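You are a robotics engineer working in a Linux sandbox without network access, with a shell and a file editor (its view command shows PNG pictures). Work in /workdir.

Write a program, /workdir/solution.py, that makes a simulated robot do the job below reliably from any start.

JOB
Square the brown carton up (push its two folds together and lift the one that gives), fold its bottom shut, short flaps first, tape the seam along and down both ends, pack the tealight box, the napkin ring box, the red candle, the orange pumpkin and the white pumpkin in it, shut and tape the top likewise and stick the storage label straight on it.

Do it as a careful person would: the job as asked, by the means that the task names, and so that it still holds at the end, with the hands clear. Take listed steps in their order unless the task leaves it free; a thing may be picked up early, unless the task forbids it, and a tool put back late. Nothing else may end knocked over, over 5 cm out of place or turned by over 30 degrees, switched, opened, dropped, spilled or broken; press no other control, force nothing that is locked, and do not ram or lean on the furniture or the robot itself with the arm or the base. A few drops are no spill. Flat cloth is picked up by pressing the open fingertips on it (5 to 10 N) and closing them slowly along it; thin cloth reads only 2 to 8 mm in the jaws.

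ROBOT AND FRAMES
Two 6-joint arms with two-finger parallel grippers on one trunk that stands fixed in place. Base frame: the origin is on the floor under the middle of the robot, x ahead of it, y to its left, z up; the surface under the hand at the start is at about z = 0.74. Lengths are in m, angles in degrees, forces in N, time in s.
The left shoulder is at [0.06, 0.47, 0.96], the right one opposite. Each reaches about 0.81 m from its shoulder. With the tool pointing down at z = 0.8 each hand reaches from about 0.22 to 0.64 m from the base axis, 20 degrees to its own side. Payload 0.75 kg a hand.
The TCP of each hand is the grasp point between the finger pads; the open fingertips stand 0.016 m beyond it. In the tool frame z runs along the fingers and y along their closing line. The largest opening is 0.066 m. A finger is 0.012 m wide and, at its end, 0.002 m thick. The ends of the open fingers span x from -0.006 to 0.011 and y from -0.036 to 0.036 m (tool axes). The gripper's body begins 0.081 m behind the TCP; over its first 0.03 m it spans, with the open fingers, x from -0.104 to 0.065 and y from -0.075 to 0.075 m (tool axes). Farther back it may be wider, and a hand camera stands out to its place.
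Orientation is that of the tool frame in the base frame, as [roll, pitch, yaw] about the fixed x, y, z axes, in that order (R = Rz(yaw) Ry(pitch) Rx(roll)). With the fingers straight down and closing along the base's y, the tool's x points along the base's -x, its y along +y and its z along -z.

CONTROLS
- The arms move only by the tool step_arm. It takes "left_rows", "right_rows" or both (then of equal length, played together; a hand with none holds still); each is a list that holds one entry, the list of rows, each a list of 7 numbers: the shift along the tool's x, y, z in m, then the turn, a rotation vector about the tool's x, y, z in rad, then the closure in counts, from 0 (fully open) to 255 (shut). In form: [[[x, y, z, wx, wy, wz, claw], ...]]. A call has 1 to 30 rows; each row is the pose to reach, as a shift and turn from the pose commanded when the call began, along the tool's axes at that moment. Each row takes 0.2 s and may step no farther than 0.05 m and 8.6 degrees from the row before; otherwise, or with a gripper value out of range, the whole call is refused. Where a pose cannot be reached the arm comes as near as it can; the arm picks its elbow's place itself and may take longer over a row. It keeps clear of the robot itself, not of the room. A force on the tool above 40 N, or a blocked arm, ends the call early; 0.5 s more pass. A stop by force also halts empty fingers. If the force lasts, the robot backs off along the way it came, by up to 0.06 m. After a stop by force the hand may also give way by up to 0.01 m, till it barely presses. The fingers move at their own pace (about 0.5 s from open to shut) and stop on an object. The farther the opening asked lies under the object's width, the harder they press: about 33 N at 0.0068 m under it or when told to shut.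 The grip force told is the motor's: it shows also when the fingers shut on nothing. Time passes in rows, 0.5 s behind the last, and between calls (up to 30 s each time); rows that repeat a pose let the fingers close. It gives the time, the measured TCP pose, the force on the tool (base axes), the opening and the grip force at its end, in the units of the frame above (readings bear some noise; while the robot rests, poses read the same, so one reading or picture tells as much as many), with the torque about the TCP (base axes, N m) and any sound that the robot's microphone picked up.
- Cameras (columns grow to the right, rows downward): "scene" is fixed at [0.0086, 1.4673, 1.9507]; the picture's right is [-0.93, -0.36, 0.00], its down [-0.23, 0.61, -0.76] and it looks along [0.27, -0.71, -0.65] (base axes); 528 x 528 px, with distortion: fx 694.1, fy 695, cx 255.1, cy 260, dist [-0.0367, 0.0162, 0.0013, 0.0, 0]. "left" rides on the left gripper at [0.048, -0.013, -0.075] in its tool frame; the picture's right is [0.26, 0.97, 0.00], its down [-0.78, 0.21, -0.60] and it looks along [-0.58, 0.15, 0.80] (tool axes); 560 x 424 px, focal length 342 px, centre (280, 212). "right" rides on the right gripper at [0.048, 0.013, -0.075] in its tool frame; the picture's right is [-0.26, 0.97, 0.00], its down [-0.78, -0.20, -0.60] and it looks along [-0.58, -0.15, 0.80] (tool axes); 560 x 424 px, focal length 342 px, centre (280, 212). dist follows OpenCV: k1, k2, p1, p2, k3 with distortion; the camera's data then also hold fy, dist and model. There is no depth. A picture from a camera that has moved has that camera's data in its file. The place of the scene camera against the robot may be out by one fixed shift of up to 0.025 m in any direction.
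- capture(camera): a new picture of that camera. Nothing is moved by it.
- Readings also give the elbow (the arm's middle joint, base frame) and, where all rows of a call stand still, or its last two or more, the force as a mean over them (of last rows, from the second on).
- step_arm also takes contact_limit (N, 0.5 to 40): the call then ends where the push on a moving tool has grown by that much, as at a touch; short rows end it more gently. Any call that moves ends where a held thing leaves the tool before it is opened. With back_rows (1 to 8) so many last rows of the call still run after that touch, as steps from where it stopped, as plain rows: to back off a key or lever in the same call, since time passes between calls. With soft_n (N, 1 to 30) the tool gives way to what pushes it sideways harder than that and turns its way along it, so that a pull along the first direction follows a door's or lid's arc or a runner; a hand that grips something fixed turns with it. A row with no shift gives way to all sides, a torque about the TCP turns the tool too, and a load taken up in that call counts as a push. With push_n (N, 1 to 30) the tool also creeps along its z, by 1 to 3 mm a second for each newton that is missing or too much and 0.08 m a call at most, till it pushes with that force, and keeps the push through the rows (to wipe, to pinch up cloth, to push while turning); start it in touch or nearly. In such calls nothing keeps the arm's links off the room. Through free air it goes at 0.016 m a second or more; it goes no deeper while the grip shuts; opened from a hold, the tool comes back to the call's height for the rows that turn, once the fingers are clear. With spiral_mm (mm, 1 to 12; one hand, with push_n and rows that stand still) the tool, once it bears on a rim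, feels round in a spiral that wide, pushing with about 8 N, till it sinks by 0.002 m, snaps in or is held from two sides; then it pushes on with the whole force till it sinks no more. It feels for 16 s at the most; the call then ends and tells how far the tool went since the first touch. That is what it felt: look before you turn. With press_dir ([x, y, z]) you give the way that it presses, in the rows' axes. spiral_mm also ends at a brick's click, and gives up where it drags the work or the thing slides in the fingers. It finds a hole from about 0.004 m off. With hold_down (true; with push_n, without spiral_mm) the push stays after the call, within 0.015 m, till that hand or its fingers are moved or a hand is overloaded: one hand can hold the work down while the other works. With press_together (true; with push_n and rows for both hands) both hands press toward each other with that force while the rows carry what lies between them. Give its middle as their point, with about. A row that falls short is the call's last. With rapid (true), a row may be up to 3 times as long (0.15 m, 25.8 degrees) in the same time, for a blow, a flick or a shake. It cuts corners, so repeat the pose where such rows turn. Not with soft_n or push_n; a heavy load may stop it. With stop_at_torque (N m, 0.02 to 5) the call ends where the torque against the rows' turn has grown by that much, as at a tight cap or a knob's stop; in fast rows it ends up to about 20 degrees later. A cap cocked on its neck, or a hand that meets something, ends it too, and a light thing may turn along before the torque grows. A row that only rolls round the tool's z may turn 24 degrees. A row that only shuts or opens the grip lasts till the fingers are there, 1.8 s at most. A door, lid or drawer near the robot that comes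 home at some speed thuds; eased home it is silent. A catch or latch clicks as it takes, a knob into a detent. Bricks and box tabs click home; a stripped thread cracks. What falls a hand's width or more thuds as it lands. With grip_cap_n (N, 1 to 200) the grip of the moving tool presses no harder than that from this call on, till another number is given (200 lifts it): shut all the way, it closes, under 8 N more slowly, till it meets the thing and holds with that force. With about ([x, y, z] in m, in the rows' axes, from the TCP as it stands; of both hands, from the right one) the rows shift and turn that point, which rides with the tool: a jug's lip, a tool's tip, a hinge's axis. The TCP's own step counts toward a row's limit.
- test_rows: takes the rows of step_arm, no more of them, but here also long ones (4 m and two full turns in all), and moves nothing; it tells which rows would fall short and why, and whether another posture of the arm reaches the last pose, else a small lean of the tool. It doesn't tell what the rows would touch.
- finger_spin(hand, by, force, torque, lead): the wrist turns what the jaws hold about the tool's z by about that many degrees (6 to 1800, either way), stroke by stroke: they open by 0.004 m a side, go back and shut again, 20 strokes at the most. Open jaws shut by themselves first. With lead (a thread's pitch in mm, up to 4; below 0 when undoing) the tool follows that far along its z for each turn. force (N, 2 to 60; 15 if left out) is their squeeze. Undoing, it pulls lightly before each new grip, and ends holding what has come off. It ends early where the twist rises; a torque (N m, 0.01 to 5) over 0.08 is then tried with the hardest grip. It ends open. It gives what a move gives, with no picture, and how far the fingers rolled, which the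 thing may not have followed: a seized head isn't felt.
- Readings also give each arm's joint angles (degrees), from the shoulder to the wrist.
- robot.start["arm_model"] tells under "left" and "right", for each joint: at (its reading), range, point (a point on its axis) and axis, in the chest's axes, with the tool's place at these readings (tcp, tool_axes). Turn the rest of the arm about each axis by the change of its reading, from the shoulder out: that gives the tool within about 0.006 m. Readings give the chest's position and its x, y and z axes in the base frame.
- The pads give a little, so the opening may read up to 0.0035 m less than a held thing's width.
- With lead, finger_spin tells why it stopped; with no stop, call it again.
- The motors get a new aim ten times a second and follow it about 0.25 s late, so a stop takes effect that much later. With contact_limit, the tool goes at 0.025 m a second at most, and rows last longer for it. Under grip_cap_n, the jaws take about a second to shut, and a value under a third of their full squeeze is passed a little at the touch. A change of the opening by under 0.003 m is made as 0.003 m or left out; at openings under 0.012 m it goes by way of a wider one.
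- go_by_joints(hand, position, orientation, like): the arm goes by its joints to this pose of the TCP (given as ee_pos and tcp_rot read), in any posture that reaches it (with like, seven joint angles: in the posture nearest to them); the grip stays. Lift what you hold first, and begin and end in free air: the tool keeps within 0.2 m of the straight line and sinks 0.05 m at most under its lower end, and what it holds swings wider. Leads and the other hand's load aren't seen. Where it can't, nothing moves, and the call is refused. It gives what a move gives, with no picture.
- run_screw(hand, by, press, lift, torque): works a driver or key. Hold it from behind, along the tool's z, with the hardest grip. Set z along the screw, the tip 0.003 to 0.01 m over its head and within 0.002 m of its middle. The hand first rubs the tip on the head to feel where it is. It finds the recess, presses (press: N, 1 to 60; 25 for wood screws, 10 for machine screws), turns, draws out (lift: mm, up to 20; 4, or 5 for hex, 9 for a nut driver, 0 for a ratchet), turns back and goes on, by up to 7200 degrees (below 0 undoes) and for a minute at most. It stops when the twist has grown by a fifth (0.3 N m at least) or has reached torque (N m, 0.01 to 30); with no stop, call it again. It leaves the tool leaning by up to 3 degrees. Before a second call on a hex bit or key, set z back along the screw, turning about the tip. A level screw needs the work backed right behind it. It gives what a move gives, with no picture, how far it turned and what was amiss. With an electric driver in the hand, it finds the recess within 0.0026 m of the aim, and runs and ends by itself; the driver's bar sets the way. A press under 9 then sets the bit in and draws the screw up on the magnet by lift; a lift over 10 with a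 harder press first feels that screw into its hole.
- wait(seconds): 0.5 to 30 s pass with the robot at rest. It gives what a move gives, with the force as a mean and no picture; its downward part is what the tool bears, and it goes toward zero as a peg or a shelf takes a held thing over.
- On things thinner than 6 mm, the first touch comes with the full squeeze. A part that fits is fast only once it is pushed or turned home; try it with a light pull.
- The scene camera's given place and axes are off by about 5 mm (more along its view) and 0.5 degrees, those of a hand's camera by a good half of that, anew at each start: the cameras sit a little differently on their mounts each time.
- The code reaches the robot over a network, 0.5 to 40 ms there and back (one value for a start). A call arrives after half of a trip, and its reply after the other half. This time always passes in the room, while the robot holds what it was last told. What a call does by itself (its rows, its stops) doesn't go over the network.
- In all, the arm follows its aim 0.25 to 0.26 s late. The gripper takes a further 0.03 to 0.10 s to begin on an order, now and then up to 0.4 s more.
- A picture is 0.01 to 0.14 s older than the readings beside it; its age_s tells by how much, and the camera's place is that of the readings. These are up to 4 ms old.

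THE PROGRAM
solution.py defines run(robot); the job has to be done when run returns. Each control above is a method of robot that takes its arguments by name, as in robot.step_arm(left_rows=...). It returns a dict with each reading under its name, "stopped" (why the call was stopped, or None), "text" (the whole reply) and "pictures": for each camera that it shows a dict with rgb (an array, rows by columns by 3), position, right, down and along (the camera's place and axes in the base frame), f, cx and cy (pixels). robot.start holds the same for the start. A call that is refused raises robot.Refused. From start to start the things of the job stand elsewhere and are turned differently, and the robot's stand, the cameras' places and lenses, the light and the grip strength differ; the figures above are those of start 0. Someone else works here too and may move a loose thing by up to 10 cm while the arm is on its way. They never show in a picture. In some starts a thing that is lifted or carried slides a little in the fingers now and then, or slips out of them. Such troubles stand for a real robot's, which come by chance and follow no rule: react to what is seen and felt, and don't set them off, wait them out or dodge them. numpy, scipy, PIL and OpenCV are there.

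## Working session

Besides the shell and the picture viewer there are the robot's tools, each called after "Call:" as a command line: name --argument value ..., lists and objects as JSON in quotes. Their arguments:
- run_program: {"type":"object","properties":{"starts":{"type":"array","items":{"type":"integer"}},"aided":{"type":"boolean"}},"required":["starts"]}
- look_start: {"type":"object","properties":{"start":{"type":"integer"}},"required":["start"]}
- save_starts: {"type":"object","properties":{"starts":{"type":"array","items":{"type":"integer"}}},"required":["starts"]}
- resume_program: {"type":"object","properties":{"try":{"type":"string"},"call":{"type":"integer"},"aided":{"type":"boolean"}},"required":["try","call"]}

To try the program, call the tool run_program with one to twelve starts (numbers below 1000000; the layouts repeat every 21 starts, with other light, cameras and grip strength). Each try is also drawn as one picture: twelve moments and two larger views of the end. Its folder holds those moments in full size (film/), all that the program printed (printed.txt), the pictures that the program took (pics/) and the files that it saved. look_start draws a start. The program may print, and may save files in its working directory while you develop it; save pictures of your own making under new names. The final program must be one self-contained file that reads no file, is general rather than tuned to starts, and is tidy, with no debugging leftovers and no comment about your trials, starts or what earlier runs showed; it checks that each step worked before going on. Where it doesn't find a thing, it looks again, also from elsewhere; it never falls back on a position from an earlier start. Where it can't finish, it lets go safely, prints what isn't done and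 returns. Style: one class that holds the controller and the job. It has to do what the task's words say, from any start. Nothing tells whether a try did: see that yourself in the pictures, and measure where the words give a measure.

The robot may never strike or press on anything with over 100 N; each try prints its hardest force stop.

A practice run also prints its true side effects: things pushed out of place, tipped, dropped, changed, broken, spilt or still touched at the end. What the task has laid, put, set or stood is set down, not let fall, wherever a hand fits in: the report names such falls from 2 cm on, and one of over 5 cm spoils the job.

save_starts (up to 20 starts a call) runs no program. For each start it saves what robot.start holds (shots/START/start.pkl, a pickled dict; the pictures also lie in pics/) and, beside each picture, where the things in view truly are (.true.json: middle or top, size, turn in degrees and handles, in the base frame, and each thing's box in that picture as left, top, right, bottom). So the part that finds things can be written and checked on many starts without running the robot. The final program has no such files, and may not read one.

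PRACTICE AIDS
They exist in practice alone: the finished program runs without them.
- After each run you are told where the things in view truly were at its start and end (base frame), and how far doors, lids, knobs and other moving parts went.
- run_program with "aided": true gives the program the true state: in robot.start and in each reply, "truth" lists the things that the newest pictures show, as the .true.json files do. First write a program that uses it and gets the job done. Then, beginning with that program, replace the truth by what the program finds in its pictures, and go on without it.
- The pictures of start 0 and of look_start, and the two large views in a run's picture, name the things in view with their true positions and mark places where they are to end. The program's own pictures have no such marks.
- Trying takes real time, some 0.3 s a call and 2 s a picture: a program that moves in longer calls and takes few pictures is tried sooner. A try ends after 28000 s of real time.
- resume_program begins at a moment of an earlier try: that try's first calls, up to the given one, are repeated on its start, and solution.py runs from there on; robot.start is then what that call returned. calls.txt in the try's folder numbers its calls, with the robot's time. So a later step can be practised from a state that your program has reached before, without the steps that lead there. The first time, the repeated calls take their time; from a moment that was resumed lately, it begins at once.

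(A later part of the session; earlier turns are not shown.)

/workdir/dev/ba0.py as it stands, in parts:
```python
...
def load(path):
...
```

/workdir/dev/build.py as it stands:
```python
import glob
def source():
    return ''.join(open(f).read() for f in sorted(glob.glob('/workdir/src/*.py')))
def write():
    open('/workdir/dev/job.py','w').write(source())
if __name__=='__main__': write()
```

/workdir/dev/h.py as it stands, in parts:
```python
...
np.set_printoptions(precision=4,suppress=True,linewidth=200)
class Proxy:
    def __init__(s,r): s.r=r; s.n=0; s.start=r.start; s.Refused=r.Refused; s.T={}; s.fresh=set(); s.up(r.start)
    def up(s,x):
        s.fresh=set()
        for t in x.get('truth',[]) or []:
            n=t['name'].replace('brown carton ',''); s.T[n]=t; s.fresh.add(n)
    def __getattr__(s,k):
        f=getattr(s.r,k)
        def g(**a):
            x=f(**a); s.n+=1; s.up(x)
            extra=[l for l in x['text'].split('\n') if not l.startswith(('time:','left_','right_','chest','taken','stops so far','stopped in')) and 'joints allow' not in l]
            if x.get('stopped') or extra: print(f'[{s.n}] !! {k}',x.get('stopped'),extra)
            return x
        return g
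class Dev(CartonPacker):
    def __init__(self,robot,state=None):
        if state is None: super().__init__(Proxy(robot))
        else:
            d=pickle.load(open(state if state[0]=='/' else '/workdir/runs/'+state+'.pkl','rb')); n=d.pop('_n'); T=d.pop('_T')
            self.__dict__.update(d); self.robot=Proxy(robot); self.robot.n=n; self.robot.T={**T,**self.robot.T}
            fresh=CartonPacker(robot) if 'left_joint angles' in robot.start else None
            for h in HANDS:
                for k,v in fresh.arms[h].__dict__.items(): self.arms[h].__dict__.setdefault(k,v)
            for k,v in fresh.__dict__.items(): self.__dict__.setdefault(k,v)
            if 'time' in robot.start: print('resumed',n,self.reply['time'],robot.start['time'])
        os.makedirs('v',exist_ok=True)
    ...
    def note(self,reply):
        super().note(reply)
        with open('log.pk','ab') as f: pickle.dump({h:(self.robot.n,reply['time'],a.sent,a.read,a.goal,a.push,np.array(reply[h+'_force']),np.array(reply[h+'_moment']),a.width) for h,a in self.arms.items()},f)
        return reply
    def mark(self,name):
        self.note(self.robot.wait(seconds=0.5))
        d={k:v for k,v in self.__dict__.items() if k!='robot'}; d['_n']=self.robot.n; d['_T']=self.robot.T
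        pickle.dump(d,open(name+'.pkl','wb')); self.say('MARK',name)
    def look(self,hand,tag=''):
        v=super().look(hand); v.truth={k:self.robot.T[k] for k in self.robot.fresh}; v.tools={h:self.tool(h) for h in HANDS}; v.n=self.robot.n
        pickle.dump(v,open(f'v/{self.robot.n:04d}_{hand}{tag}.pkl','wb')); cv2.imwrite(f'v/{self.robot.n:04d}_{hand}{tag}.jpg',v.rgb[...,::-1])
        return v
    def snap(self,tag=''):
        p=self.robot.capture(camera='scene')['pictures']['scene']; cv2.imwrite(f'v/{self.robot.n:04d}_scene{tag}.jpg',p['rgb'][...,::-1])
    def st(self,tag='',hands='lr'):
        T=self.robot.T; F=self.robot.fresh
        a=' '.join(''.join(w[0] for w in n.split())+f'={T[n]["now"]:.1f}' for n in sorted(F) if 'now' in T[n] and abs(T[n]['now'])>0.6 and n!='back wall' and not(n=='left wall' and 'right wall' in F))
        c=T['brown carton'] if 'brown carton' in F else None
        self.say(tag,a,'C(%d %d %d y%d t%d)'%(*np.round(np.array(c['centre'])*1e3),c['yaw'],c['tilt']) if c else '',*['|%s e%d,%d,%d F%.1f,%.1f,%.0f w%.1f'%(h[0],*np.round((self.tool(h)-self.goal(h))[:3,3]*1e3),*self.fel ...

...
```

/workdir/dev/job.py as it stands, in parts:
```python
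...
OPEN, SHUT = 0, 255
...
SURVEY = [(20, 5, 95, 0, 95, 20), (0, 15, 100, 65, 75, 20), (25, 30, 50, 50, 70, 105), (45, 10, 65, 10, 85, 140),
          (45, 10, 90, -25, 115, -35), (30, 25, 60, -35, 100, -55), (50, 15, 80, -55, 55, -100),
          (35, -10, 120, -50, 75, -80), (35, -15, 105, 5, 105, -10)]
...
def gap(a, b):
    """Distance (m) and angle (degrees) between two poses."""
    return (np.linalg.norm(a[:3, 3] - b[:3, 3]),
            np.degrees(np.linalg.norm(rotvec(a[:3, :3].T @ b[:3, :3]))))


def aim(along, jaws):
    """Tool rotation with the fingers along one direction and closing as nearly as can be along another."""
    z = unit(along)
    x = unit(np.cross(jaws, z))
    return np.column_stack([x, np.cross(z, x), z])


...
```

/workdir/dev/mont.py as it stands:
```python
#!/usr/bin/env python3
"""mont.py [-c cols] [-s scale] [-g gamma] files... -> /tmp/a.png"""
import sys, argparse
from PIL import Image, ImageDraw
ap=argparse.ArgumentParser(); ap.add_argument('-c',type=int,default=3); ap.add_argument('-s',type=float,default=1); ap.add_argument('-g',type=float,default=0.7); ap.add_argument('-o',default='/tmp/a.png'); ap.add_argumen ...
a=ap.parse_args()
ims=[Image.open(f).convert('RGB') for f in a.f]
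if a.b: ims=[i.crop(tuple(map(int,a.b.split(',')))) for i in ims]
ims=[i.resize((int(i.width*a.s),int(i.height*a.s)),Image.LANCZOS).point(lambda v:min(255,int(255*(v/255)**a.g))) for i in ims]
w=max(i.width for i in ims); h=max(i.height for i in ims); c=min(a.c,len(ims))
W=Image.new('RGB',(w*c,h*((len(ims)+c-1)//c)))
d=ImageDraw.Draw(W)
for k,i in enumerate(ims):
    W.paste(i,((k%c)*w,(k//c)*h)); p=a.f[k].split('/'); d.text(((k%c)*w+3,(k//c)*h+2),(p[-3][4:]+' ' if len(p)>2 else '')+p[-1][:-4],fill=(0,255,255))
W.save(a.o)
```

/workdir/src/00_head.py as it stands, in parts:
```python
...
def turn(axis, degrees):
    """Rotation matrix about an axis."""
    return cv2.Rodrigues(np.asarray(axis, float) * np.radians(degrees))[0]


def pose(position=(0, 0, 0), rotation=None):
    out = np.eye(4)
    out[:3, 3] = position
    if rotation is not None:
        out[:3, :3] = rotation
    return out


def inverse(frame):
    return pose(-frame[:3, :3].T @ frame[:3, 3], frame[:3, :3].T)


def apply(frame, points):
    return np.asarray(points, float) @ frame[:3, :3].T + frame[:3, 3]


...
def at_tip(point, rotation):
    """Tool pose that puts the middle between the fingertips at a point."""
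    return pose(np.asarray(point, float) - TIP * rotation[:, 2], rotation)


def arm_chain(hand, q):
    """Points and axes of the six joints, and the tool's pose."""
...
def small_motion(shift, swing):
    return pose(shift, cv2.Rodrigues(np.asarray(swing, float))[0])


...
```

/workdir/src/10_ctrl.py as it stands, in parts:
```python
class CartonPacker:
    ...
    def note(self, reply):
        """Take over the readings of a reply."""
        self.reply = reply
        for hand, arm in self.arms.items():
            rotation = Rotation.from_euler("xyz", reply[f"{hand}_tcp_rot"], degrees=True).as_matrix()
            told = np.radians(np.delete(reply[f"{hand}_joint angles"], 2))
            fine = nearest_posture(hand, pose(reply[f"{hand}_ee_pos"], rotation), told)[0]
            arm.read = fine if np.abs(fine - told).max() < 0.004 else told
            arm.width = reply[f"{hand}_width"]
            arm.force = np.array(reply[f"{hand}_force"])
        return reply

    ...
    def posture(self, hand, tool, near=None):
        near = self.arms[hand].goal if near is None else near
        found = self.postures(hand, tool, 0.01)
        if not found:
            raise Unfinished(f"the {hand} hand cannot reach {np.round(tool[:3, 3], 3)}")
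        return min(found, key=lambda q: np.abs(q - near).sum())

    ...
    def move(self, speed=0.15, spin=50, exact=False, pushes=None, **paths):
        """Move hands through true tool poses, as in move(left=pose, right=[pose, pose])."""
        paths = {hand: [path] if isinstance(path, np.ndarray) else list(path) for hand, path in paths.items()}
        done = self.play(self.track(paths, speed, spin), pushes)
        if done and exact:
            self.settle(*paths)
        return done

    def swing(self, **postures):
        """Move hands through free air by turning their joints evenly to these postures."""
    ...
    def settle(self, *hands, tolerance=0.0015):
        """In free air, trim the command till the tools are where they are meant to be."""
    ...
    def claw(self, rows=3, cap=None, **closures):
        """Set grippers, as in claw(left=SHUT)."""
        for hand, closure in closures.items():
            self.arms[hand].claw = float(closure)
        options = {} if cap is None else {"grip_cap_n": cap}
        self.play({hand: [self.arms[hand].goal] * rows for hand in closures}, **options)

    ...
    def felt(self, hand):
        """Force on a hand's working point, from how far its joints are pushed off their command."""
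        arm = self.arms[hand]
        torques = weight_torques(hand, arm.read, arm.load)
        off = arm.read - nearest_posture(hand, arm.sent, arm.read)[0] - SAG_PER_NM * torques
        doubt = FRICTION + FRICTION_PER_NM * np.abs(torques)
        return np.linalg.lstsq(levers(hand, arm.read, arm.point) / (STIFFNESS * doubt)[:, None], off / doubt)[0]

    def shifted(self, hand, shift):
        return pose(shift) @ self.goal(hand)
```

View /tmp/a.png

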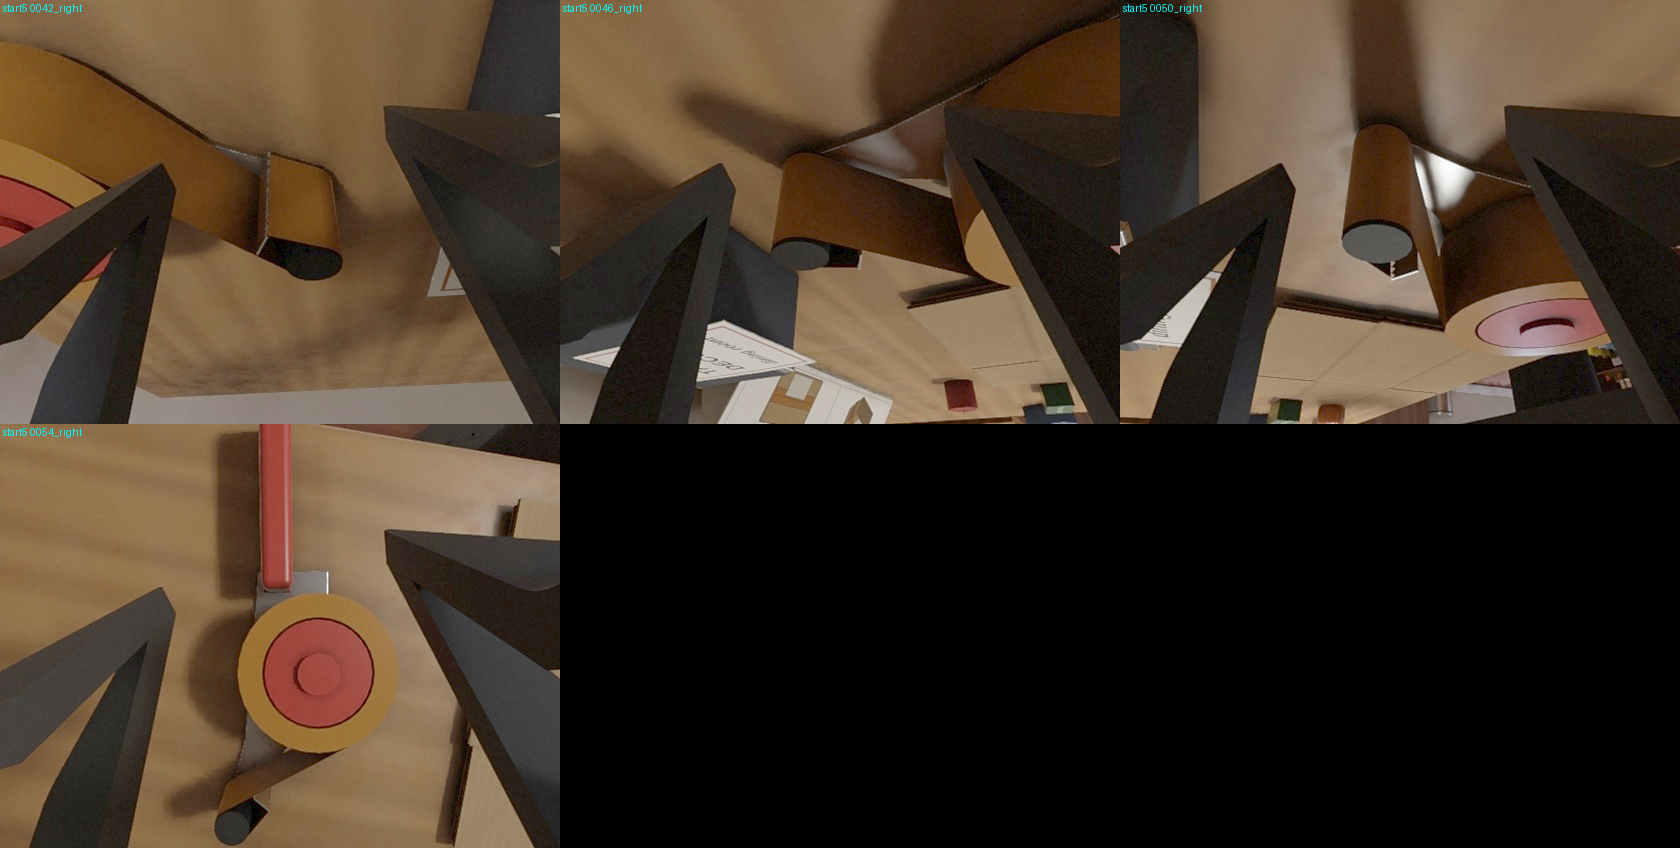

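```bash
cd /workdir && cat > solution.py <<'E'
import sys; sys.path.insert(0,'/workdir/dev')
from h import *
def run(robot):
    J=Dev(robot,'005_start5/cal'); F=J.flat
    def go(**k): J.swing(**{h:J.posture(h,T,np.radians(SURVEY[0])) for h,T in k.items()})
    def lf(p,t): return F@at_tip(p,turn(X,-t)@aim(-Z,X))
    G=pose([0.34-0.0014,-0.489+0.006,0.769],turn(Z,10))
    H=J.H=pose([0.04,0,-0.002],aim(-Z,Y))
    go(right=pose([0,0,0.1])@G@H,left=lf([0.04,0.06,0.12],0))
    J.move(right=G@H,left=lf([0.04,0.06,0.02],0),exact=True,speed=0.08)
    J.move(left=lf([0.04,0.06,0.003],0),speed=0.02)
    J.claw(right=SHUT); J.st('grip')
    J.move(right=J.shifted('right',[0,0,0.25])); J.look('right'); J.st('up'); print(J.robot.T['red tape gun'],J.reply['right_force'],J.reply['right_moment'])
    RO=np.array([0.243,-0.033,0])
    J.arms['right'].point=apply(inverse(H),RO); J.arms['right'].load=(0.3,apply(inverse(H),[0.11,0.01,0]))
    def gun(p,al,yaw=0):
        R=turn(Z,yaw)@turn(X,-al)@np.column_stack([-Z,-Y,-X]); return F@pose(np.array(p)-R@RO,R)@H
    q=J.posture('right',gun([0,-0.25,0.10],10)); print(np.degrees(q))
    J.swing(right=q); J.settle('right'); J.look('left');J.look('right'); J.st('hang'); print(J.robot.T['red tape gun'],J.reply['right_force'],J.reply['right_moment'])
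    J.mark('hang')
    J.move(right=gun([0,-0.25,0.035],10))
    for z in (0.025,0.02,0.016):
        J.move(right=gun([0,-0.25,z],10),speed=0.02); J.st(z,'r')
    for y in (-0.23,-0.2,-0.17,-0.14):
        J.move(right=gun([0,y,0.016],10),speed=0.04); J.st(y,'r')
    J.look('left'); J.snap()
    J.mark('laid')
    J.move(right=gun([0,-0.11,0.06],10),speed=0.04); J.st('air','r')
    J.look('left'); J.snap(); print([t for k,t in J.robot.T.items() if 'tape' in k])
E
```

```text
(no output)
```

Call:
resume_program --try "005_start5" --call 39 --aided true

```text
start 5: the program crashed; ended at 48 s after 0 calls; force stops 0; side effects: none; picture: runs/016_start5/film.png
truly, at the start (base frame, m): brown carton middle [0.45, -0.015, 0.742], turned -90.0 degrees; tealight box middle [0.5, 0.196, 0.758], turned 86.0 degrees; brown carton inside top [0.4, -0.015, 0.828], turned -90.0 degrees; napkin ring box middle [0.525, 0.389, 0.76], turned -142.0 degrees; red candle middle [0.638, 0.074, 0.761], turned 150.0 degrees; orange pumpkin middle [0.412, 0.186, 0.762], turned -51.0 degrees; white pumpkin middle [0.377, 0.388, 0.762], turned 151.0 degrees; storage label middle [0.675, -0.44, 0.815], turned -90.0 degrees; brown carton back bottom flap middle [0.351, -0.185, 0.752], turned to 0.0 degrees (shut 90.0, open 0.0); brown carton front bottom flap middle [0.351, -0.015, 0.742], turned to 0.0 degrees (shut 90.0, open 0.0); brown carton right bottom flap middle [0.355, -0.22, 0.745], turned to -0.0 degrees (shut 90.0, open 0.0); brown carton left bottom flap middle [0.355, 0.02, 0.749], turned to 0.0 degrees (shut 90.0, open 0.0); brown carton back wall middle [0.45, -0.185, 0.752], turned to 178.0 degrees (shut 90.0, open 0.0); brown carton left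 wall middle [0.45, 0.02, 0.749], turned to 2.0 degrees (shut 90.0, open 0.0); brown carton right wall middle [0.45, -0.22, 0.745], turned to 2.0 degrees (shut 90.0, open 0.0); brown carton back top flap middle [0.549, -0.185, 0.752], turned to 0.0 degrees (shut 90.0, open 0.0)
truly, at the end (base frame, m): brown carton middle [0.45, -0.015, 0.742], turned -90.0 degrees; tealight box middle [0.5, 0.196, 0.758], turned 86.0 degrees; brown carton inside top [0.4, -0.015, 0.828], turned -90.0 degrees; napkin ring box middle [0.525, 0.389, 0.76], turned -142.0 degrees; red candle middle [0.638, 0.074, 0.761], turned 150.0 degrees; orange pumpkin middle [0.412, 0.186, 0.762], turned -51.0 degrees; white pumpkin middle [0.377, 0.388, 0.762], turned 151.0 degrees; storage label middle [0.675, -0.44, 0.815], turned -90.0 degrees; brown carton right wall middle [0.45, -0.22, 0.745], turned to 2.0 degrees (shut 90.0, open 0.0); red tape gun middle [0.429, -0.456, 0.769], turned 10.0 degrees; brown carton right top flap middle [0.545, -0.22, 0.745], turned to -0.0 degrees (shut 90.0, open 0.0); brown carton back wall middle [0.45, -0.185, 0.752], turned to 178.0 degrees (shut 90.0, open 0.0); brown carton back top flap middle [0.549, -0.185, 0.752], turned to 0.0 degrees (shut 90.0, open 0.0); brown carton right bottom flap middle [0.355, -0.22, 0.745], turned to -0.0 degrees (shut 90.0, open 0.0); brown carton back bottom flap middle [0.351, -0.185, 0.752], turned to 0.0 degrees (shut 90.0, open 0.0); label feeder middle [0.701, -0.44, 0.777], turned -90.0 degrees
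truly, parts that move: brown carton back bottom flap turns from 90 (shut) to 0 (open) degrees: 0 at the start, 0 to 0 on the way, 0 at the end; brown carton front bottom flap turns from 90 (shut) to 0 (open) degrees: 0 at the start, 0 to 0 on the way, 0 at the end; brown carton right bottom flap turns from 90 (shut) to 0 (open) degrees: -0 at the start, -0 to -0 on the way, -0 at the end; brown carton left bottom flap turns from 90 (shut) to 0 (open) degrees: 0 at the start, 0 to 0 on the way, 0 at the end; brown carton back wall turns from 90 (shut) to 0 (open) degrees: 178 at the start, 178 to 178 on the way, 178 at the end; brown carton left wall turns from 90 (shut) to 0 (open) degrees: 2 at the start, 2 to 2 on the way, 2 at the end; brown carton right wall turns from 90 (shut) to 0 (open) degrees: 2 at the start, 2 to 2 on the way, 2 at the end; brown carton back top flap turns from 90 (shut) to 0 (open) degrees: 0 at the start, 0 to 0 on the way, 0 at the end
resumed 39 48.0 48.0
Traceback (most recent call last):
  File "solution.py", line 9, in run
    go(right=pose([0,0,0.1])@G@H,left=lf([0.04,0.06,0.12],0))
    ~~^^^^^^^^^^^^^^^^^^^^^^^^^^^^^^^^^^^^^^^^^^^^^^^^^^^^^^^
  File "solution.py", line 5, in go
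    def go(**k): J.swing(**{h:J.posture(h,T,np.radians(SURVEY[0])) for h,T in k.items()})
                              ~~~~~~~~~^^^^^^^^^^^^^^^^^^^^^^^^^^^
  File "/workdir/dev/job.py", line 238, in posture
    raise Unfinished(f"the {hand} hand cannot reach {np.round(tool[:3, 3], 3)}")
job.Unfinished: the left hand cannot reach [0.488 0.052 0.876]
```

```bash
cd /workdir && python3 dev/mont.py -c 4 -s 0.8 -g 0.6 runs/016_start5/v/*.jpg
```

```text
Traceback (most recent call last):
  File "/workdir/dev/mont.py", line 7, in <module>
    ims=[Image.open(f).convert('RGB') for f in a.f]
         ~~~~~~~~~~^^^
FileNotFoundError: [Errno 2] No such file or directory: 'runs/016_start5/v/*.jpg'
```

View /tmp/a.png

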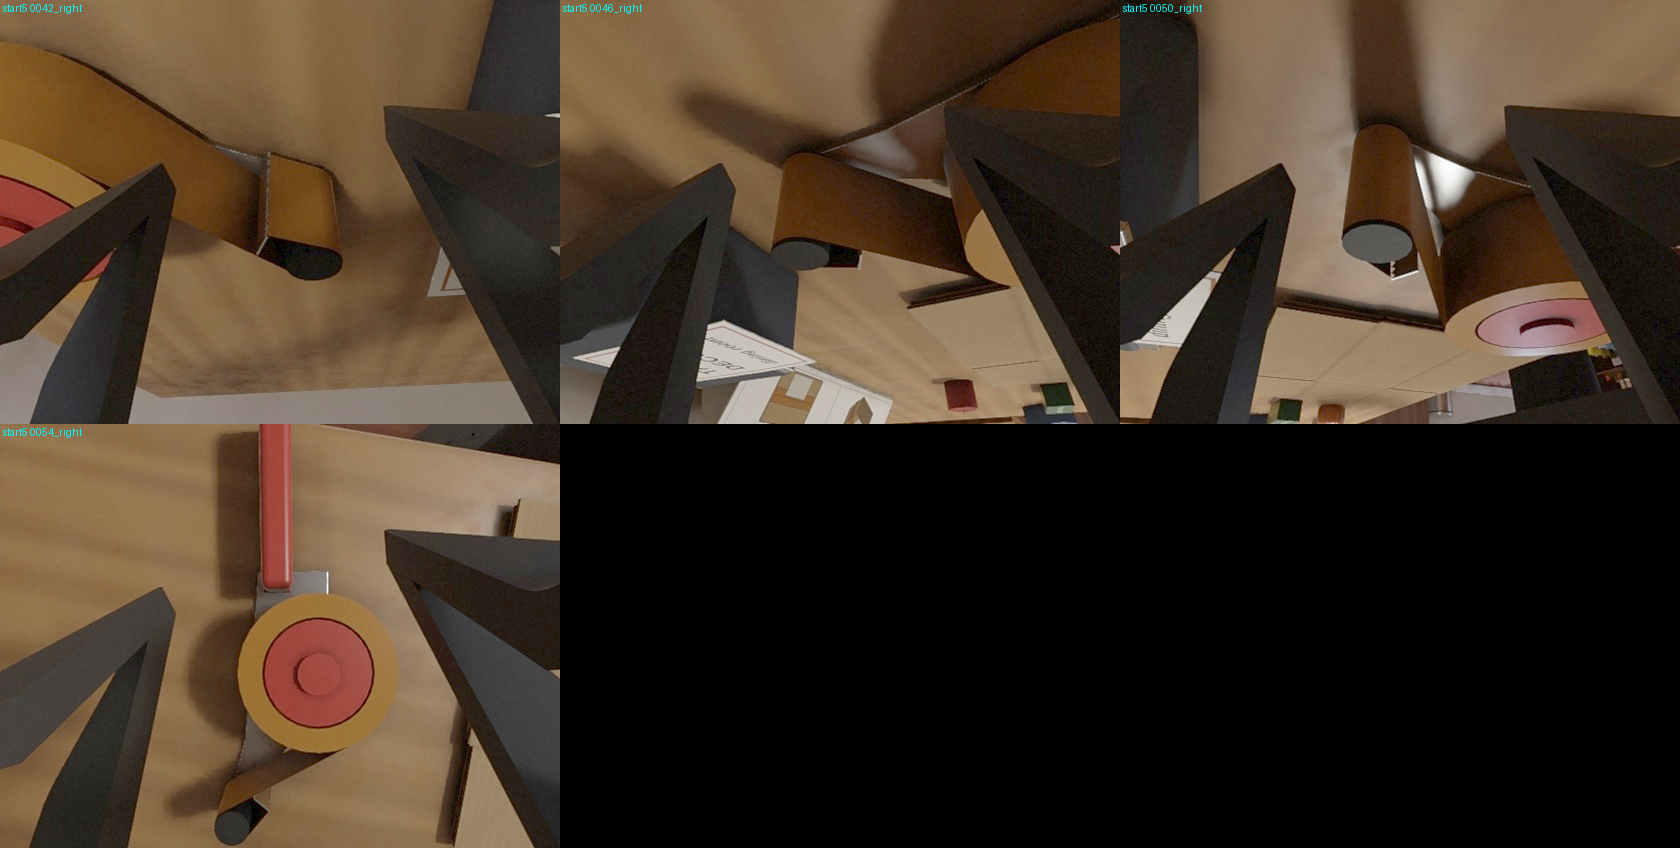

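```bash
cd /workdir && cat > dev/dry.py <<'E'
"""dry run of solution.py on a kinematic fake robot"""
import sys,os,pickle,runpy,io,contextlib
sys.path.insert(0,'/workdir/dev')
import build; build.write()
import h
from h import *
class Fake:
    class Refused(Exception): pass
    def __init__(s): s.start=pickle.load(open('/workdir/shots/5/start.pkl','rb')); s.J=None; s.t=0
    def rep(s):
        d=dict(time=s.t,stopped=None,text='time:')
        for k,a in s.J.arms.items():
            T=arm_chain(k,a.goal)[2]
            d.update({k+'_ee_pos':T[:3,3],k+'_tcp_rot':Rotation.from_matrix(T[:3,:3]).as_euler('xyz',degrees=True),k+'_joint angles':np.degrees(np.insert(a.goal,2,0)),k+'_width':0.066*(1-a.claw/255),k+'_force':np.zeros(3),k+'_moment':np.zeros(3)})
        return d
    def step_arm(s,**k):
        for n,r in k.items():
            if n.endswith('_rows') and n!='back_rows':
                r=np.array(r[0]); P=[np.eye(4)]+[small_motion(x[:3],x[3:6]) for x in r]; m=len(r)
                g=np.array([gap(a,b) for a,b in zip(P,P[1:])]).max(0)
                assert g[0]<.15 and g[1]<25.8,g
        s.t+=0.2*m+.5; return s.rep()
    def wait(s,seconds): s.t+=seconds; return s.rep()
    def go_by_joints(s,**k): return s.rep()
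    def capture(s,camera): return dict(text='taken',stopped=None,pictures=s.start['pictures'])
R=Fake(); init=Dev.__init__
def i2(self,*a): R.J=self; init(self,*a)
Dev.__init__=i2; h.DRY.append(1)
os.makedirs('/tmp/dry',exist_ok=True); os.chdir('/tmp/dry'); os.system('rm -rf /tmp/dry/*')
out=io.StringIO()
try:
    with contextlib.redirect_stdout(out): runpy.run_path('/workdir/solution.py')['run'](R)
    print('dry ok',round(R.t))
finally:
    if '-v' in sys.argv: print(out.getvalue())
E
sed -i 's/^class Proxy:/DRY=[]\nclass Proxy:/' dev/h.py
sed -i 's/lf(\[0.04,0.06,\([0-9.]*\)\],0)/lf([0.02,0.09,\1],8)/g' solution.py; python3 dev/dry.py 2>&1 | tail -3
```

```text
dry ok 26
```

Call:
resume_program --try "005_start5" --call 39 --aided true

```text
start 5: the program ran to its end; ended at 77 s after 26 calls; force stops 0; side effects: decor carton left is still touched; tape gun is still touched; picture: runs/017_start5/film.png
truly, at the start (base frame, m): brown carton middle [0.45, -0.015, 0.742], turned -90.0 degrees; tealight box middle [0.5, 0.196, 0.758], turned 86.0 degrees; brown carton inside top [0.4, -0.015, 0.828], turned -90.0 degrees; napkin ring box middle [0.525, 0.389, 0.76], turned -142.0 degrees; red candle middle [0.638, 0.074, 0.761], turned 150.0 degrees; orange pumpkin middle [0.412, 0.186, 0.762], turned -51.0 degrees; white pumpkin middle [0.377, 0.388, 0.762], turned 151.0 degrees; storage label middle [0.675, -0.44, 0.815], turned -90.0 degrees; brown carton back bottom flap middle [0.351, -0.185, 0.752], turned to 0.0 degrees (shut 90.0, open 0.0); brown carton front bottom flap middle [0.351, -0.015, 0.742], turned to 0.0 degrees (shut 90.0, open 0.0); brown carton right bottom flap middle [0.355, -0.22, 0.745], turned to -0.0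 degrees (shut 90.0, open 0.0); brown carton left bottom flap middle [0.355, 0.02, 0.749], turned to 0.0 degrees (shut 90.0, open 0.0); brown carton back wall middle [0.45, -0.185, 0.752], turned to 178.0 degrees (shut 90.0, open 0.0); brown carton left wall middle [0.45, 0.02, 0.749], turned to 2.0 degrees (shut 90.0, open 0.0); brown carton right wall middle [0.45, -0.22, 0.745], turned to 2.0 degrees (shut 90.0, open 0.0); brown carton back top flap middle [0.549, -0.185, 0.752], turned to 0.0 degrees (shut 90.0, open 0.0)
truly, at the end (base frame, m): brown carton middle [0.45, -0.015, 0.742], turned -90.0 degrees; tealight box middle [0.5, 0.196, 0.758], turned 86.0 degrees; brown carton inside top [0.401, -0.015, 0.828], turned -90.0 degrees; napkin ring box middle [0.525, 0.389, 0.76], turned -142.0 degrees; white pumpkin middle [0.377, 0.388, 0.762], turned 151.0 degrees; storage label middle [0.675, -0.44, 0.815], turned -90.0 degrees; brown carton left wall middle [0.45, 0.02, 0.749], turned to 2.0 degrees (shut 90.0, open 0.0); red tape gun middle [0.509, -0.148, 0.968], turned -7.0 degrees; brown carton left top flap middle [0.545, 0.02, 0.749], turned to 0.0 degrees (shut 90.0, open 0.0); brown carton front top flap middle [0.549, -0.015, 0.742], turned to 0.0 degrees (shut 90.0, open 0.0); brown carton left bottom flap middle [0.355, 0.02, 0.749], turned to 0.0 degrees (shut 90.0, open 0.0); brown carton front bottom flap middle [0.351, -0.015, 0.742], turned to 0.0 degrees (shut 90.0, open 0.0); brown carton back wall middle [0.45, -0.185, 0.752], turned to 178.0 degrees (shut 90.0, open 0.0); brown carton back top flap middle [0.549, -0.185, 0.752], turned to 0.0 degrees (shut 90.0, open 0.0); brown carton right wall middle [0.45, -0.22, 0.745], turned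 to 2.0 degrees (shut 90.0, open 0.0); brown carton back bottom flap middle [0.351, -0.185, 0.752], turned to 0.0 degrees (shut 90.0, open 0.0)
truly, parts that move: brown carton back bottom flap turns from 90 (shut) to 0 (open) degrees: 0 at the start, 0 to 0 on the way, 0 at the end; brown carton front bottom flap turns from 90 (shut) to 0 (open) degrees: 0 at the start, 0 to 0 on the way, 0 at the end; brown carton right bottom flap turns from 90 (shut) to 0 (open) degrees: -0 at the start, -0 to -0 on the way, -0 at the end; brown carton left bottom flap turns from 90 (shut) to 0 (open) degrees: 0 at the start, 0 to 0 on the way, 0 at the end; brown carton back wall turns from 90 (shut) to 0 (open) degrees: 178 at the start, 178 to 178 on the way, 178 at the end; brown carton left wall turns from 90 (shut) to 0 (open) degrees: 2 at the start, 2 to 2 on the way, 2 at the end; brown carton right wall turns from 90 (shut) to 0 (open) degrees: 2 at the start, 2 to 2 on the way, 2 at the end; brown carton back top flap turns from 90 (shut) to 0 (open) degrees: 0 at the start, 0 to 0 on the way, 0 at the end
resumed 39 48.0 48.0
[43 56s] grip lw=2.0 C(450 -15 742 y-90 t0) |l e1,0,3 F-1.1,1.4,7 w65.9 |r e-1,-1,0 F0.1,-0.2,9 w21.7
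[45 59s] up lw=2.0 C(450 -15 742 y-90 t0) |l e1,0,3 F-1.1,1.5,8 w65.9 |r e-1,-1,-4 F0.2,-0.1,-9 w21.7
{'name': 'red tape gun', 'centre': [0.408, -0.459, 0.954], 'size': [0.307, 0.125, 0.058], 'yaw': 10.0, 'tilt': 61, 'foot_top_z': [0.806, 1.102], 'handles': [[0.366, -0.484, 1.035]]} [1.4, -0.6, -7.1] [-0.15, 0.09, 0.03]
[  48.1665    3.0005  131.5841 -126.2248   62.7847  -47.2064]
[50 64s] hang lw=2.0 C(450 -15 742 y-90 t0) |l e1,0,3 F-1.0,1.3,8 w65.9 |r e0,-1,1 F-1.0,-0.2,-2 w21.7
{'name': 'red tape gun', 'centre': [0.51, -0.287, 1.01], 'size': [0.307, 0.125, 0.058], 'yaw': -6.0, 'tilt': 147, 'foot_top_z': [0.896, 1.125], 'handles': [[0.43, -0.261, 1.055]]} [0.9, 3.2, -6.9] [0.17, 0.4, -0.06]
[51 65s] MARK hang
[53 67s] 0.025 rw=2.0 C(450 -15 742 y-90 t0) |r e0,-2,1 F-0.2,0.0,-2 w21.7
[54 68s] 0.02 rw=2.0 C(450 -15 742 y-90 t0) |r e-1,-1,1 F-0.3,0.1,-1 w21.7
[55 69s] 0.016 rw=2.0 C(450 -15 742 y-90 t0) |r e0,-2,1 F-0.4,0.0,-1 w21.7
[56 70s] -0.23 rw=2.0 C(450 -15 742 y-90 t0) |r e1,-1,1 F2.7,1.0,-3 w21.7
[57 71s] -0.2 rw=2.0 C(450 -15 742 y-90 t0) |r e0,-1,1 F1.4,0.7,-2 w21.7
[58 73s] -0.17 rw=2.0 C(450 -15 742 y-90 t0) |r e0,-2,2 F1.4,0.7,-2 w21.7
[59 74s] -0.14 rw=2.0 C(450 -15 742 y-90 t0) |r e1,-1,1 F1.4,0.9,-2 w21.7
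[62 75s] MARK laid
[63 77s] air rw=2.0 C(450 -15 742 y-90 t0) |r e1,-1,0 F0.9,0.7,-2 w21.7
[{'name': 'red tape gun', 'centre': [0.509, -0.148, 0.968], 'size': [0.307, 0.125, 0.058], 'yaw': -7.0, 'tilt': 145, 'foot_top_z': [0.85, 1.087], 'handles': [[0.432, -0.121, 1.017]]}]
```

```bash
cd /workdir && rm /tmp/a.png; python3 dev/mont.py -c 4 -s 0.8 -g 0.6 runs/017_start5/v/*.jpg
```

```text
(no output)
```

View /tmp/a.png

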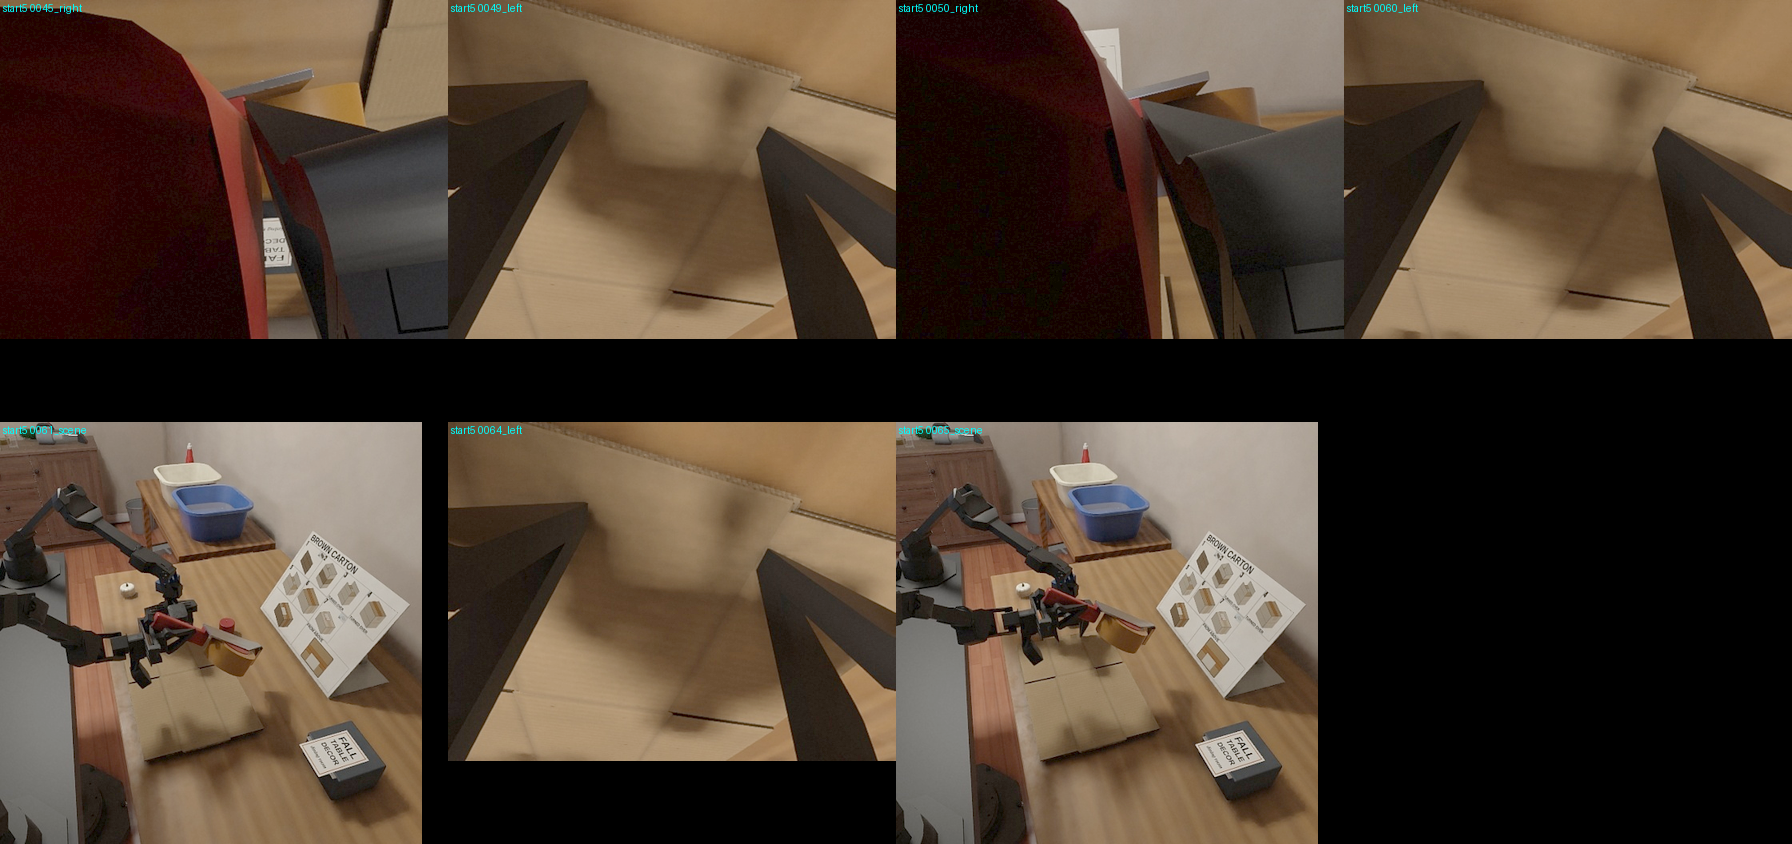

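```bash
cd /workdir
cat > solution.py <<'E'
import sys; sys.path.insert(0,'/workdir/dev')
from h import *
def run(robot):
    J=Dev(robot,'005_start5/cal'); F=J.flat
    def go(**k): J.swing(**{h:J.posture(h,T,np.radians(SURVEY[0])) for h,T in k.items()})
    G=pose([0.34-0.0014,-0.489+0.006,0.769],turn(Z,10))
    go(right=pose([0,0,0.1])@G@pose([0.04,0,0],aim(-Z,Y)))
    J.claw(right=100)
    for be,x,z in ((0,0.058,0.008),(0,0.058,-0.002),(0,0.055,-0.010),(30,0.06,0.0),(30,0.06,-0.008),(48,0.06,0.0),(48,0.06,-0.008),(48,0.04,-0.002),(48,0.02,-0.002)):
        H=pose([x,0,z],turn(Y,-be)@aim(-Z,Y))
        if not J.move(right=G@H,exact=True,speed=0.08): break
        J.claw(right=SHUT,rows=2)
        J.move(right=J.shifted('right',[0,0,0.02]),speed=0.05); J.note(J.robot.wait(seconds=2)); J.look('right'); t=J.robot.T['red tape gun']
        print(be,x,z,t['tilt'],t['foot_top_z'],t['handles'],J.arms['right'].width,J.felt('right'))
        J.move(right=G@H,speed=0.05); J.claw(right=100,rows=2)
E
python3 dev/dry.py 2>&1 | tail -3
```

```text
  File "/workdir/dev/job.py", line 305, in track
    raise Unfinished(f"the {hand} wrist cannot follow the way to {np.round(end[:3, 3], 3)}")
job.Unfinished: the right wrist cannot follow the way to [ 0.398 -0.473  0.769]
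```

Call:
resume_program --try "005_start5" --call 39 --aided true

```text
start 5: the program crashed; ended at 77 s after 26 calls; force stops 0; side effects: none; picture: runs/018_start5/film.png
truly, at the start (base frame, m): brown carton middle [0.45, -0.015, 0.742], turned -90.0 degrees; tealight box middle [0.5, 0.196, 0.758], turned 86.0 degrees; brown carton inside top [0.4, -0.015, 0.828], turned -90.0 degrees; napkin ring box middle [0.525, 0.389, 0.76], turned -142.0 degrees; red candle middle [0.638, 0.074, 0.761], turned 150.0 degrees; orange pumpkin middle [0.412, 0.186, 0.762], turned -51.0 degrees; white pumpkin middle [0.377, 0.388, 0.762], turned 151.0 degrees; storage label middle [0.675, -0.44, 0.815], turned -90.0 degrees; brown carton back bottom flap middle [0.351, -0.185, 0.752], turned to 0.0 degrees (shut 90.0, open 0.0); brown carton front bottom flap middle [0.351, -0.015, 0.742], turned to 0.0 degrees (shut 90.0, open 0.0); brown carton right bottom flap middle [0.355, -0.22, 0.745], turned to -0.0 degrees (shut 90.0, open 0.0); brown carton left bottom flap middle [0.355, 0.02, 0.749], turned to 0.0 degrees (shut 90.0, open 0.0); brown carton back wall middle [0.45, -0.185, 0.752], turned to 178.0 degrees (shut 90.0, open 0.0); brown carton left wall middle [0.45, 0.02, 0.749], turned to 2.0 degrees (shut 90.0, open 0.0); brown carton right wall middle [0.45, -0.22, 0.745], turned to 2.0 degrees (shut 90.0, open 0.0); brown carton back top flap middle [0.549, -0.185, 0.752], turned to 0.0 degrees (shut 90.0, open 0.0)
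truly, at the end (base frame, m): brown carton middle [0.45, -0.015, 0.742], turned -90.0 degrees; tealight box middle [0.5, 0.196, 0.758], turned 86.0 degrees; brown carton inside top [0.4, -0.015, 0.828], turned -90.0 degrees; napkin ring box middle [0.525, 0.389, 0.76], turned -142.0 degrees; red candle middle [0.638, 0.074, 0.761], turned 150.0 degrees; orange pumpkin middle [0.412, 0.186, 0.762], turned -51.0 degrees; white pumpkin middle [0.377, 0.388, 0.762], turned 151.0 degrees; storage label middle [0.675, -0.44, 0.815], turned -90.0 degrees; red tape gun middle [0.43, -0.454, 0.769], turned 9.0 degrees; brown carton right wall middle [0.45, -0.22, 0.745], turned to 2.0 degrees (shut 90.0, open 0.0); brown carton back bottom flap middle [0.351, -0.185, 0.752], turned to 0.0 degrees (shut 90.0, open 0.0); brown carton back wall middle [0.45, -0.185, 0.752], turned to 178.0 degrees (shut 90.0, open 0.0); brown carton right top flap middle [0.545, -0.22, 0.745], turned to -0.0 degrees (shut 90.0, open 0.0); label feeder middle [0.701, -0.44, 0.777], turned -90.0 degrees; brown carton back top flap middle [0.549, -0.185, 0.752], turned to 0.0 degrees (shut 90.0, open 0.0)
truly, parts that move: brown carton back bottom flap turns from 90 (shut) to 0 (open) degrees: 0 at the start, 0 to 0 on the way, 0 at the end; brown carton front bottom flap turns from 90 (shut) to 0 (open) degrees: 0 at the start, 0 to 0 on the way, 0 at the end; brown carton right bottom flap turns from 90 (shut) to 0 (open) degrees: -0 at the start, -0 to -0 on the way, -0 at the end; brown carton left bottom flap turns from 90 (shut) to 0 (open) degrees: 0 at the start, 0 to 0 on the way, 0 at the end; brown carton back wall turns from 90 (shut) to 0 (open) degrees: 178 at the start, 178 to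 178 on the way, 178 at the end; brown carton left wall turns from 90 (shut) to 0 (open) degrees: 2 at the start, 2 to 2 on the way, 2 at the end; brown carton right wall turns from 90 (shut) to 0 (open) degrees: 2 at the start, 2 to 2 on the way, 2 at the end; brown carton back top flap turns from 90 (shut) to 0 (open) degrees: 0 at the start, 0 to 0 on the way, 0 at the end
resumed 39 48.0 48.0
0 0.058 0.008 1 [0.756, 0.817] [[0.337, -0.486, 0.787]] 0.0217 [-1.2928 -0.0867 -8.6631]
0 0.058 -0.002 5 [0.739, 0.825] [[0.338, -0.486, 0.791]] 0.0218 [ -0.4332  -0.1617 -10.6314]
0 0.055 -0.01 6 [0.738, 0.83] [[0.341, -0.488, 0.794]] 0.0202 [-1.0269  0.2832 -9.3318]
Traceback (most recent call last):
  File "solution.py", line 11, in run
    if not J.move(right=G@H,exact=True,speed=0.08): break
           ~~~~~~^^^^^^^^^^^^^^^^^^^^^^^^^^^^^^^^^
  File "/workdir/dev/job.py", line 313, in move
    done = self.play(self.track(paths, speed, spin), pushes)
                     ~~~~~~~~~~^^^^^^^^^^^^^^^^^^^^
  File "/workdir/dev/job.py", line 305, in track
    raise Unfinished(f"the {hand} wrist cannot follow the way to {np.round(end[:3, 3], 3)}")
job.Unfinished: the right wrist cannot follow the way to [ 0.398 -0.473  0.769]
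```

```bash
cd /workdir && cat > solution.py <<'E'
import sys; sys.path.insert(0,'/workdir/dev')
from h import *
def run(robot):
    J=Dev(robot,'005_start5/cal'); F=J.flat
    def go(**k): J.swing(**{h:J.posture(h,T,np.radians([0,0,130,0,0,0])) for h,T in k.items()})
    G=pose([0.34-0.0014,-0.489+0.006,0.769],turn(Z,10))
    go(right=pose([0,0,0.1])@G@pose([0.04,0,0],aim(-Z,Y)))
    J.claw(right=100); last=0
    for be,x,z in ((0,0.058,0.003),(0,0.058,0.014),(0,0.04,0.008),(0,0.04,0.014),(0,0.02,0.008),(0,0.02,0.014),(0,0.0,0.008),(20,0.04,0.008),(20,0.02,0.008),(48,0.06,0.004),(48,0.04,0.004),(48,0.02,0.004),(48,0.0,0.004)):
        H=pose([x,0,z],turn(Y,-be)@aim(-Z,Y))
        if be!=last:
            J.move(right=J.shifted('right',[0,0,0.05])); go(right=pose([0,0,0.05])@G@H)
        last=be
        if not J.move(right=G@H,exact=True,speed=0.08): break
        J.claw(right=SHUT,rows=2)
        J.move(right=J.shifted('right',[0,0,0.02]),speed=0.05); J.look('right'); t=J.robot.T.get('red tape gun'); J.note(J.robot.wait(seconds=5)); J.look('right'); t2=J.robot.T.get('red tape gun')
        print(be,x,z,t['tilt'],t2['tilt'],t['foot_top_z'],t2['foot_top_z'],t['handles'],J.arms['right'].width,J.felt('right')[2])
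        J.move(right=G@H,speed=0.05); J.claw(right=100,rows=2)
E
python3 dev/dry.py 2>&1 | tail -3
```

```text
dry ok 134
```

Call:
resume_program --try "005_start5" --call 39 --aided true

```text
start 5: the program ran to its end; ended at 208 s after 126 calls; force stops 0; side effects: none; picture: runs/019_start5/film.png
truly, at the start (base frame, m): brown carton middle [0.45, -0.015, 0.742], turned -90.0 degrees; tealight box middle [0.5, 0.196, 0.758], turned 86.0 degrees; brown carton inside top [0.4, -0.015, 0.828], turned -90.0 degrees; napkin ring box middle [0.525, 0.389, 0.76], turned -142.0 degrees; red candle middle [0.638, 0.074, 0.761], turned 150.0 degrees; orange pumpkin middle [0.412, 0.186, 0.762], turned -51.0 degrees; white pumpkin middle [0.377, 0.388, 0.762], turned 151.0 degrees; storage label middle [0.675, -0.44, 0.815], turned -90.0 degrees; brown carton back bottom flap middle [0.351, -0.185, 0.752], turned to 0.0 degrees (shut 90.0, open 0.0); brown carton front bottom flap middle [0.351, -0.015, 0.742], turned to 0.0 degrees (shut 90.0, open 0.0); brown carton right bottom flap middle [0.355, -0.22, 0.745], turned to -0.0 degrees (shut 90.0, open 0.0); brown carton left bottom flap middle [0.355, 0.02, 0.749], turned to 0.0 degrees (shut 90.0, open 0.0); brown carton back wall middle [0.45, -0.185, 0.752], turned to 178.0 degrees (shut 90.0, open 0.0); brown carton left wall middle [0.45, 0.02, 0.749], turned to 2.0 degrees (shut 90.0, open 0.0); brown carton right wall middle [0.45, -0.22, 0.745], turned to 2.0 degrees (shut 90.0, open 0.0); brown carton back top flap middle [0.549, -0.185, 0.752], turned to 0.0 degrees (shut 90.0, open 0.0)
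truly, at the end (base frame, m): brown carton middle [0.45, -0.015, 0.742], turned -90.0 degrees; tealight box middle [0.5, 0.196, 0.758], turned 86.0 degrees; brown carton inside top [0.4, -0.015, 0.828], turned -90.0 degrees; napkin ring box middle [0.525, 0.389, 0.76], turned -142.0 degrees; red candle middle [0.638, 0.074, 0.761], turned 150.0 degrees; orange pumpkin middle [0.412, 0.186, 0.762], turned -51.0 degrees; white pumpkin middle [0.377, 0.388, 0.762], turned 151.0 degrees; storage label middle [0.675, -0.44, 0.815], turned -90.0 degrees; red tape gun middle [0.418, -0.456, 0.769], turned 9.0 degrees; brown carton right bottom flap middle [0.355, -0.22, 0.745], turned to -0.0 degrees (shut 90.0, open 0.0); brown carton right wall middle [0.45, -0.22, 0.745], turned to 2.0 degrees (shut 90.0, open 0.0); brown carton back bottom flap middle [0.351, -0.185, 0.752], turned to 0.0 degrees (shut 90.0, open 0.0); brown carton back wall middle [0.45, -0.185, 0.752], turned to 178.0 degrees (shut 90.0, open 0.0); brown carton right top flap middle [0.545, -0.22, 0.745], turned to -0.0 degrees (shut 90.0, open 0.0); brown carton back top flap middle [0.549, -0.185, 0.752], turned to 0.0 degrees (shut 90.0, open 0.0); label feeder middle [0.701, -0.44, 0.777], turned -90.0 degrees
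truly, parts that move: brown carton back bottom flap turns from 90 (shut) to 0 (open) degrees: 0 at the start, 0 to 0 on the way, 0 at the end; brown carton front bottom flap turns from 90 (shut) to 0 (open) degrees: 0 at the start, 0 to 0 on the way, 0 at the end; brown carton right bottom flap turns from 90 (shut) to 0 (open) degrees: -0 at the start, -0 to -0 on the way, -0 at the end; brown carton left bottom flap turns from 90 (shut) to 0 (open) degrees: 0 at the start, 0 to 0 on the way, 0 at the end; brown carton back wall turns from 90 (shut) to 0 (open) degrees: 178 at the start, 178 to 178 on the way, 178 at the end; brown carton left wall turns from 90 (shut) to 0 (open) degrees: 2 at the start, 2 to 2 on the way, 2 at the end; brown carton right wall turns from 90 (shut) to 0 (open) degrees: 2 at the start, 2 to 2 on the way, 2 at the end; brown carton back top flap turns from 90 (shut) to 0 (open) degrees: 0 at the start, 0 to 0 on the way, 0 at the end
resumed 39 48.0 48.0
0 0.058 0.003 2 2 [0.75, 0.817] [0.749, 0.817] [[0.335, -0.486, 0.786]] 0.0217 -11.99975569556572
0 0.058 0.014 0 1 [0.755, 0.816] [0.756, 0.817] [[0.334, -0.488, 0.787]] 0.0217 -9.144747331655037
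0 0.04 0.008 5 5 [0.739, 0.824] [0.739, 0.824] [[0.334, -0.489, 0.789]] 0.0217 -9.59011444898959
0 0.04 0.014 4 5 [0.739, 0.821] [0.739, 0.823] [[0.332, -0.489, 0.788]] 0.0217 -10.518542788692026
0 0.02 0.008 4 5 [0.739, 0.821] [0.739, 0.822] [[0.333, -0.489, 0.788]] 0.0217 -10.287571457147736
0 0.02 0.014 4 4 [0.739, 0.821] [0.739, 0.821] [[0.332, -0.488, 0.787]] 0.0217 -10.576647161156151
0 0.0 0.008 4 4 [0.739, 0.821] [0.739, 0.821] [[0.332, -0.489, 0.787]] 0.0217 -12.329597942976182
20 0.04 0.008 4 4 [0.742, 0.822] [0.741, 0.822] [[0.328, -0.486, 0.788]] 0.0217 -24.79531077219757
20 0.02 0.008 5 5 [0.739, 0.824] [0.739, 0.824] [[0.33, -0.487, 0.789]] 0.0217 -8.55655201434217
48 0.06 0.004 4 3 [0.747, 0.824] [0.748, 0.825] [[0.328, -0.489, 0.78]] 0.0217 -6.545915247389464
48 0.04 0.004 2 2 [0.748, 0.819] [0.748, 0.818] [[0.326, -0.487, 0.78]] 0.0217 -4.805116129616421
48 0.02 0.004 4 4 [0.739, 0.82] [0.739, 0.821] [[0.325, -0.49, 0.787]] 0.0217 -3.8434821821785325
48 0.0 0.004 4 4 [0.738, 0.82] [0.738, 0.821] [[0.325, -0.488, 0.786]] 0.0217 -24.20136192195731
```

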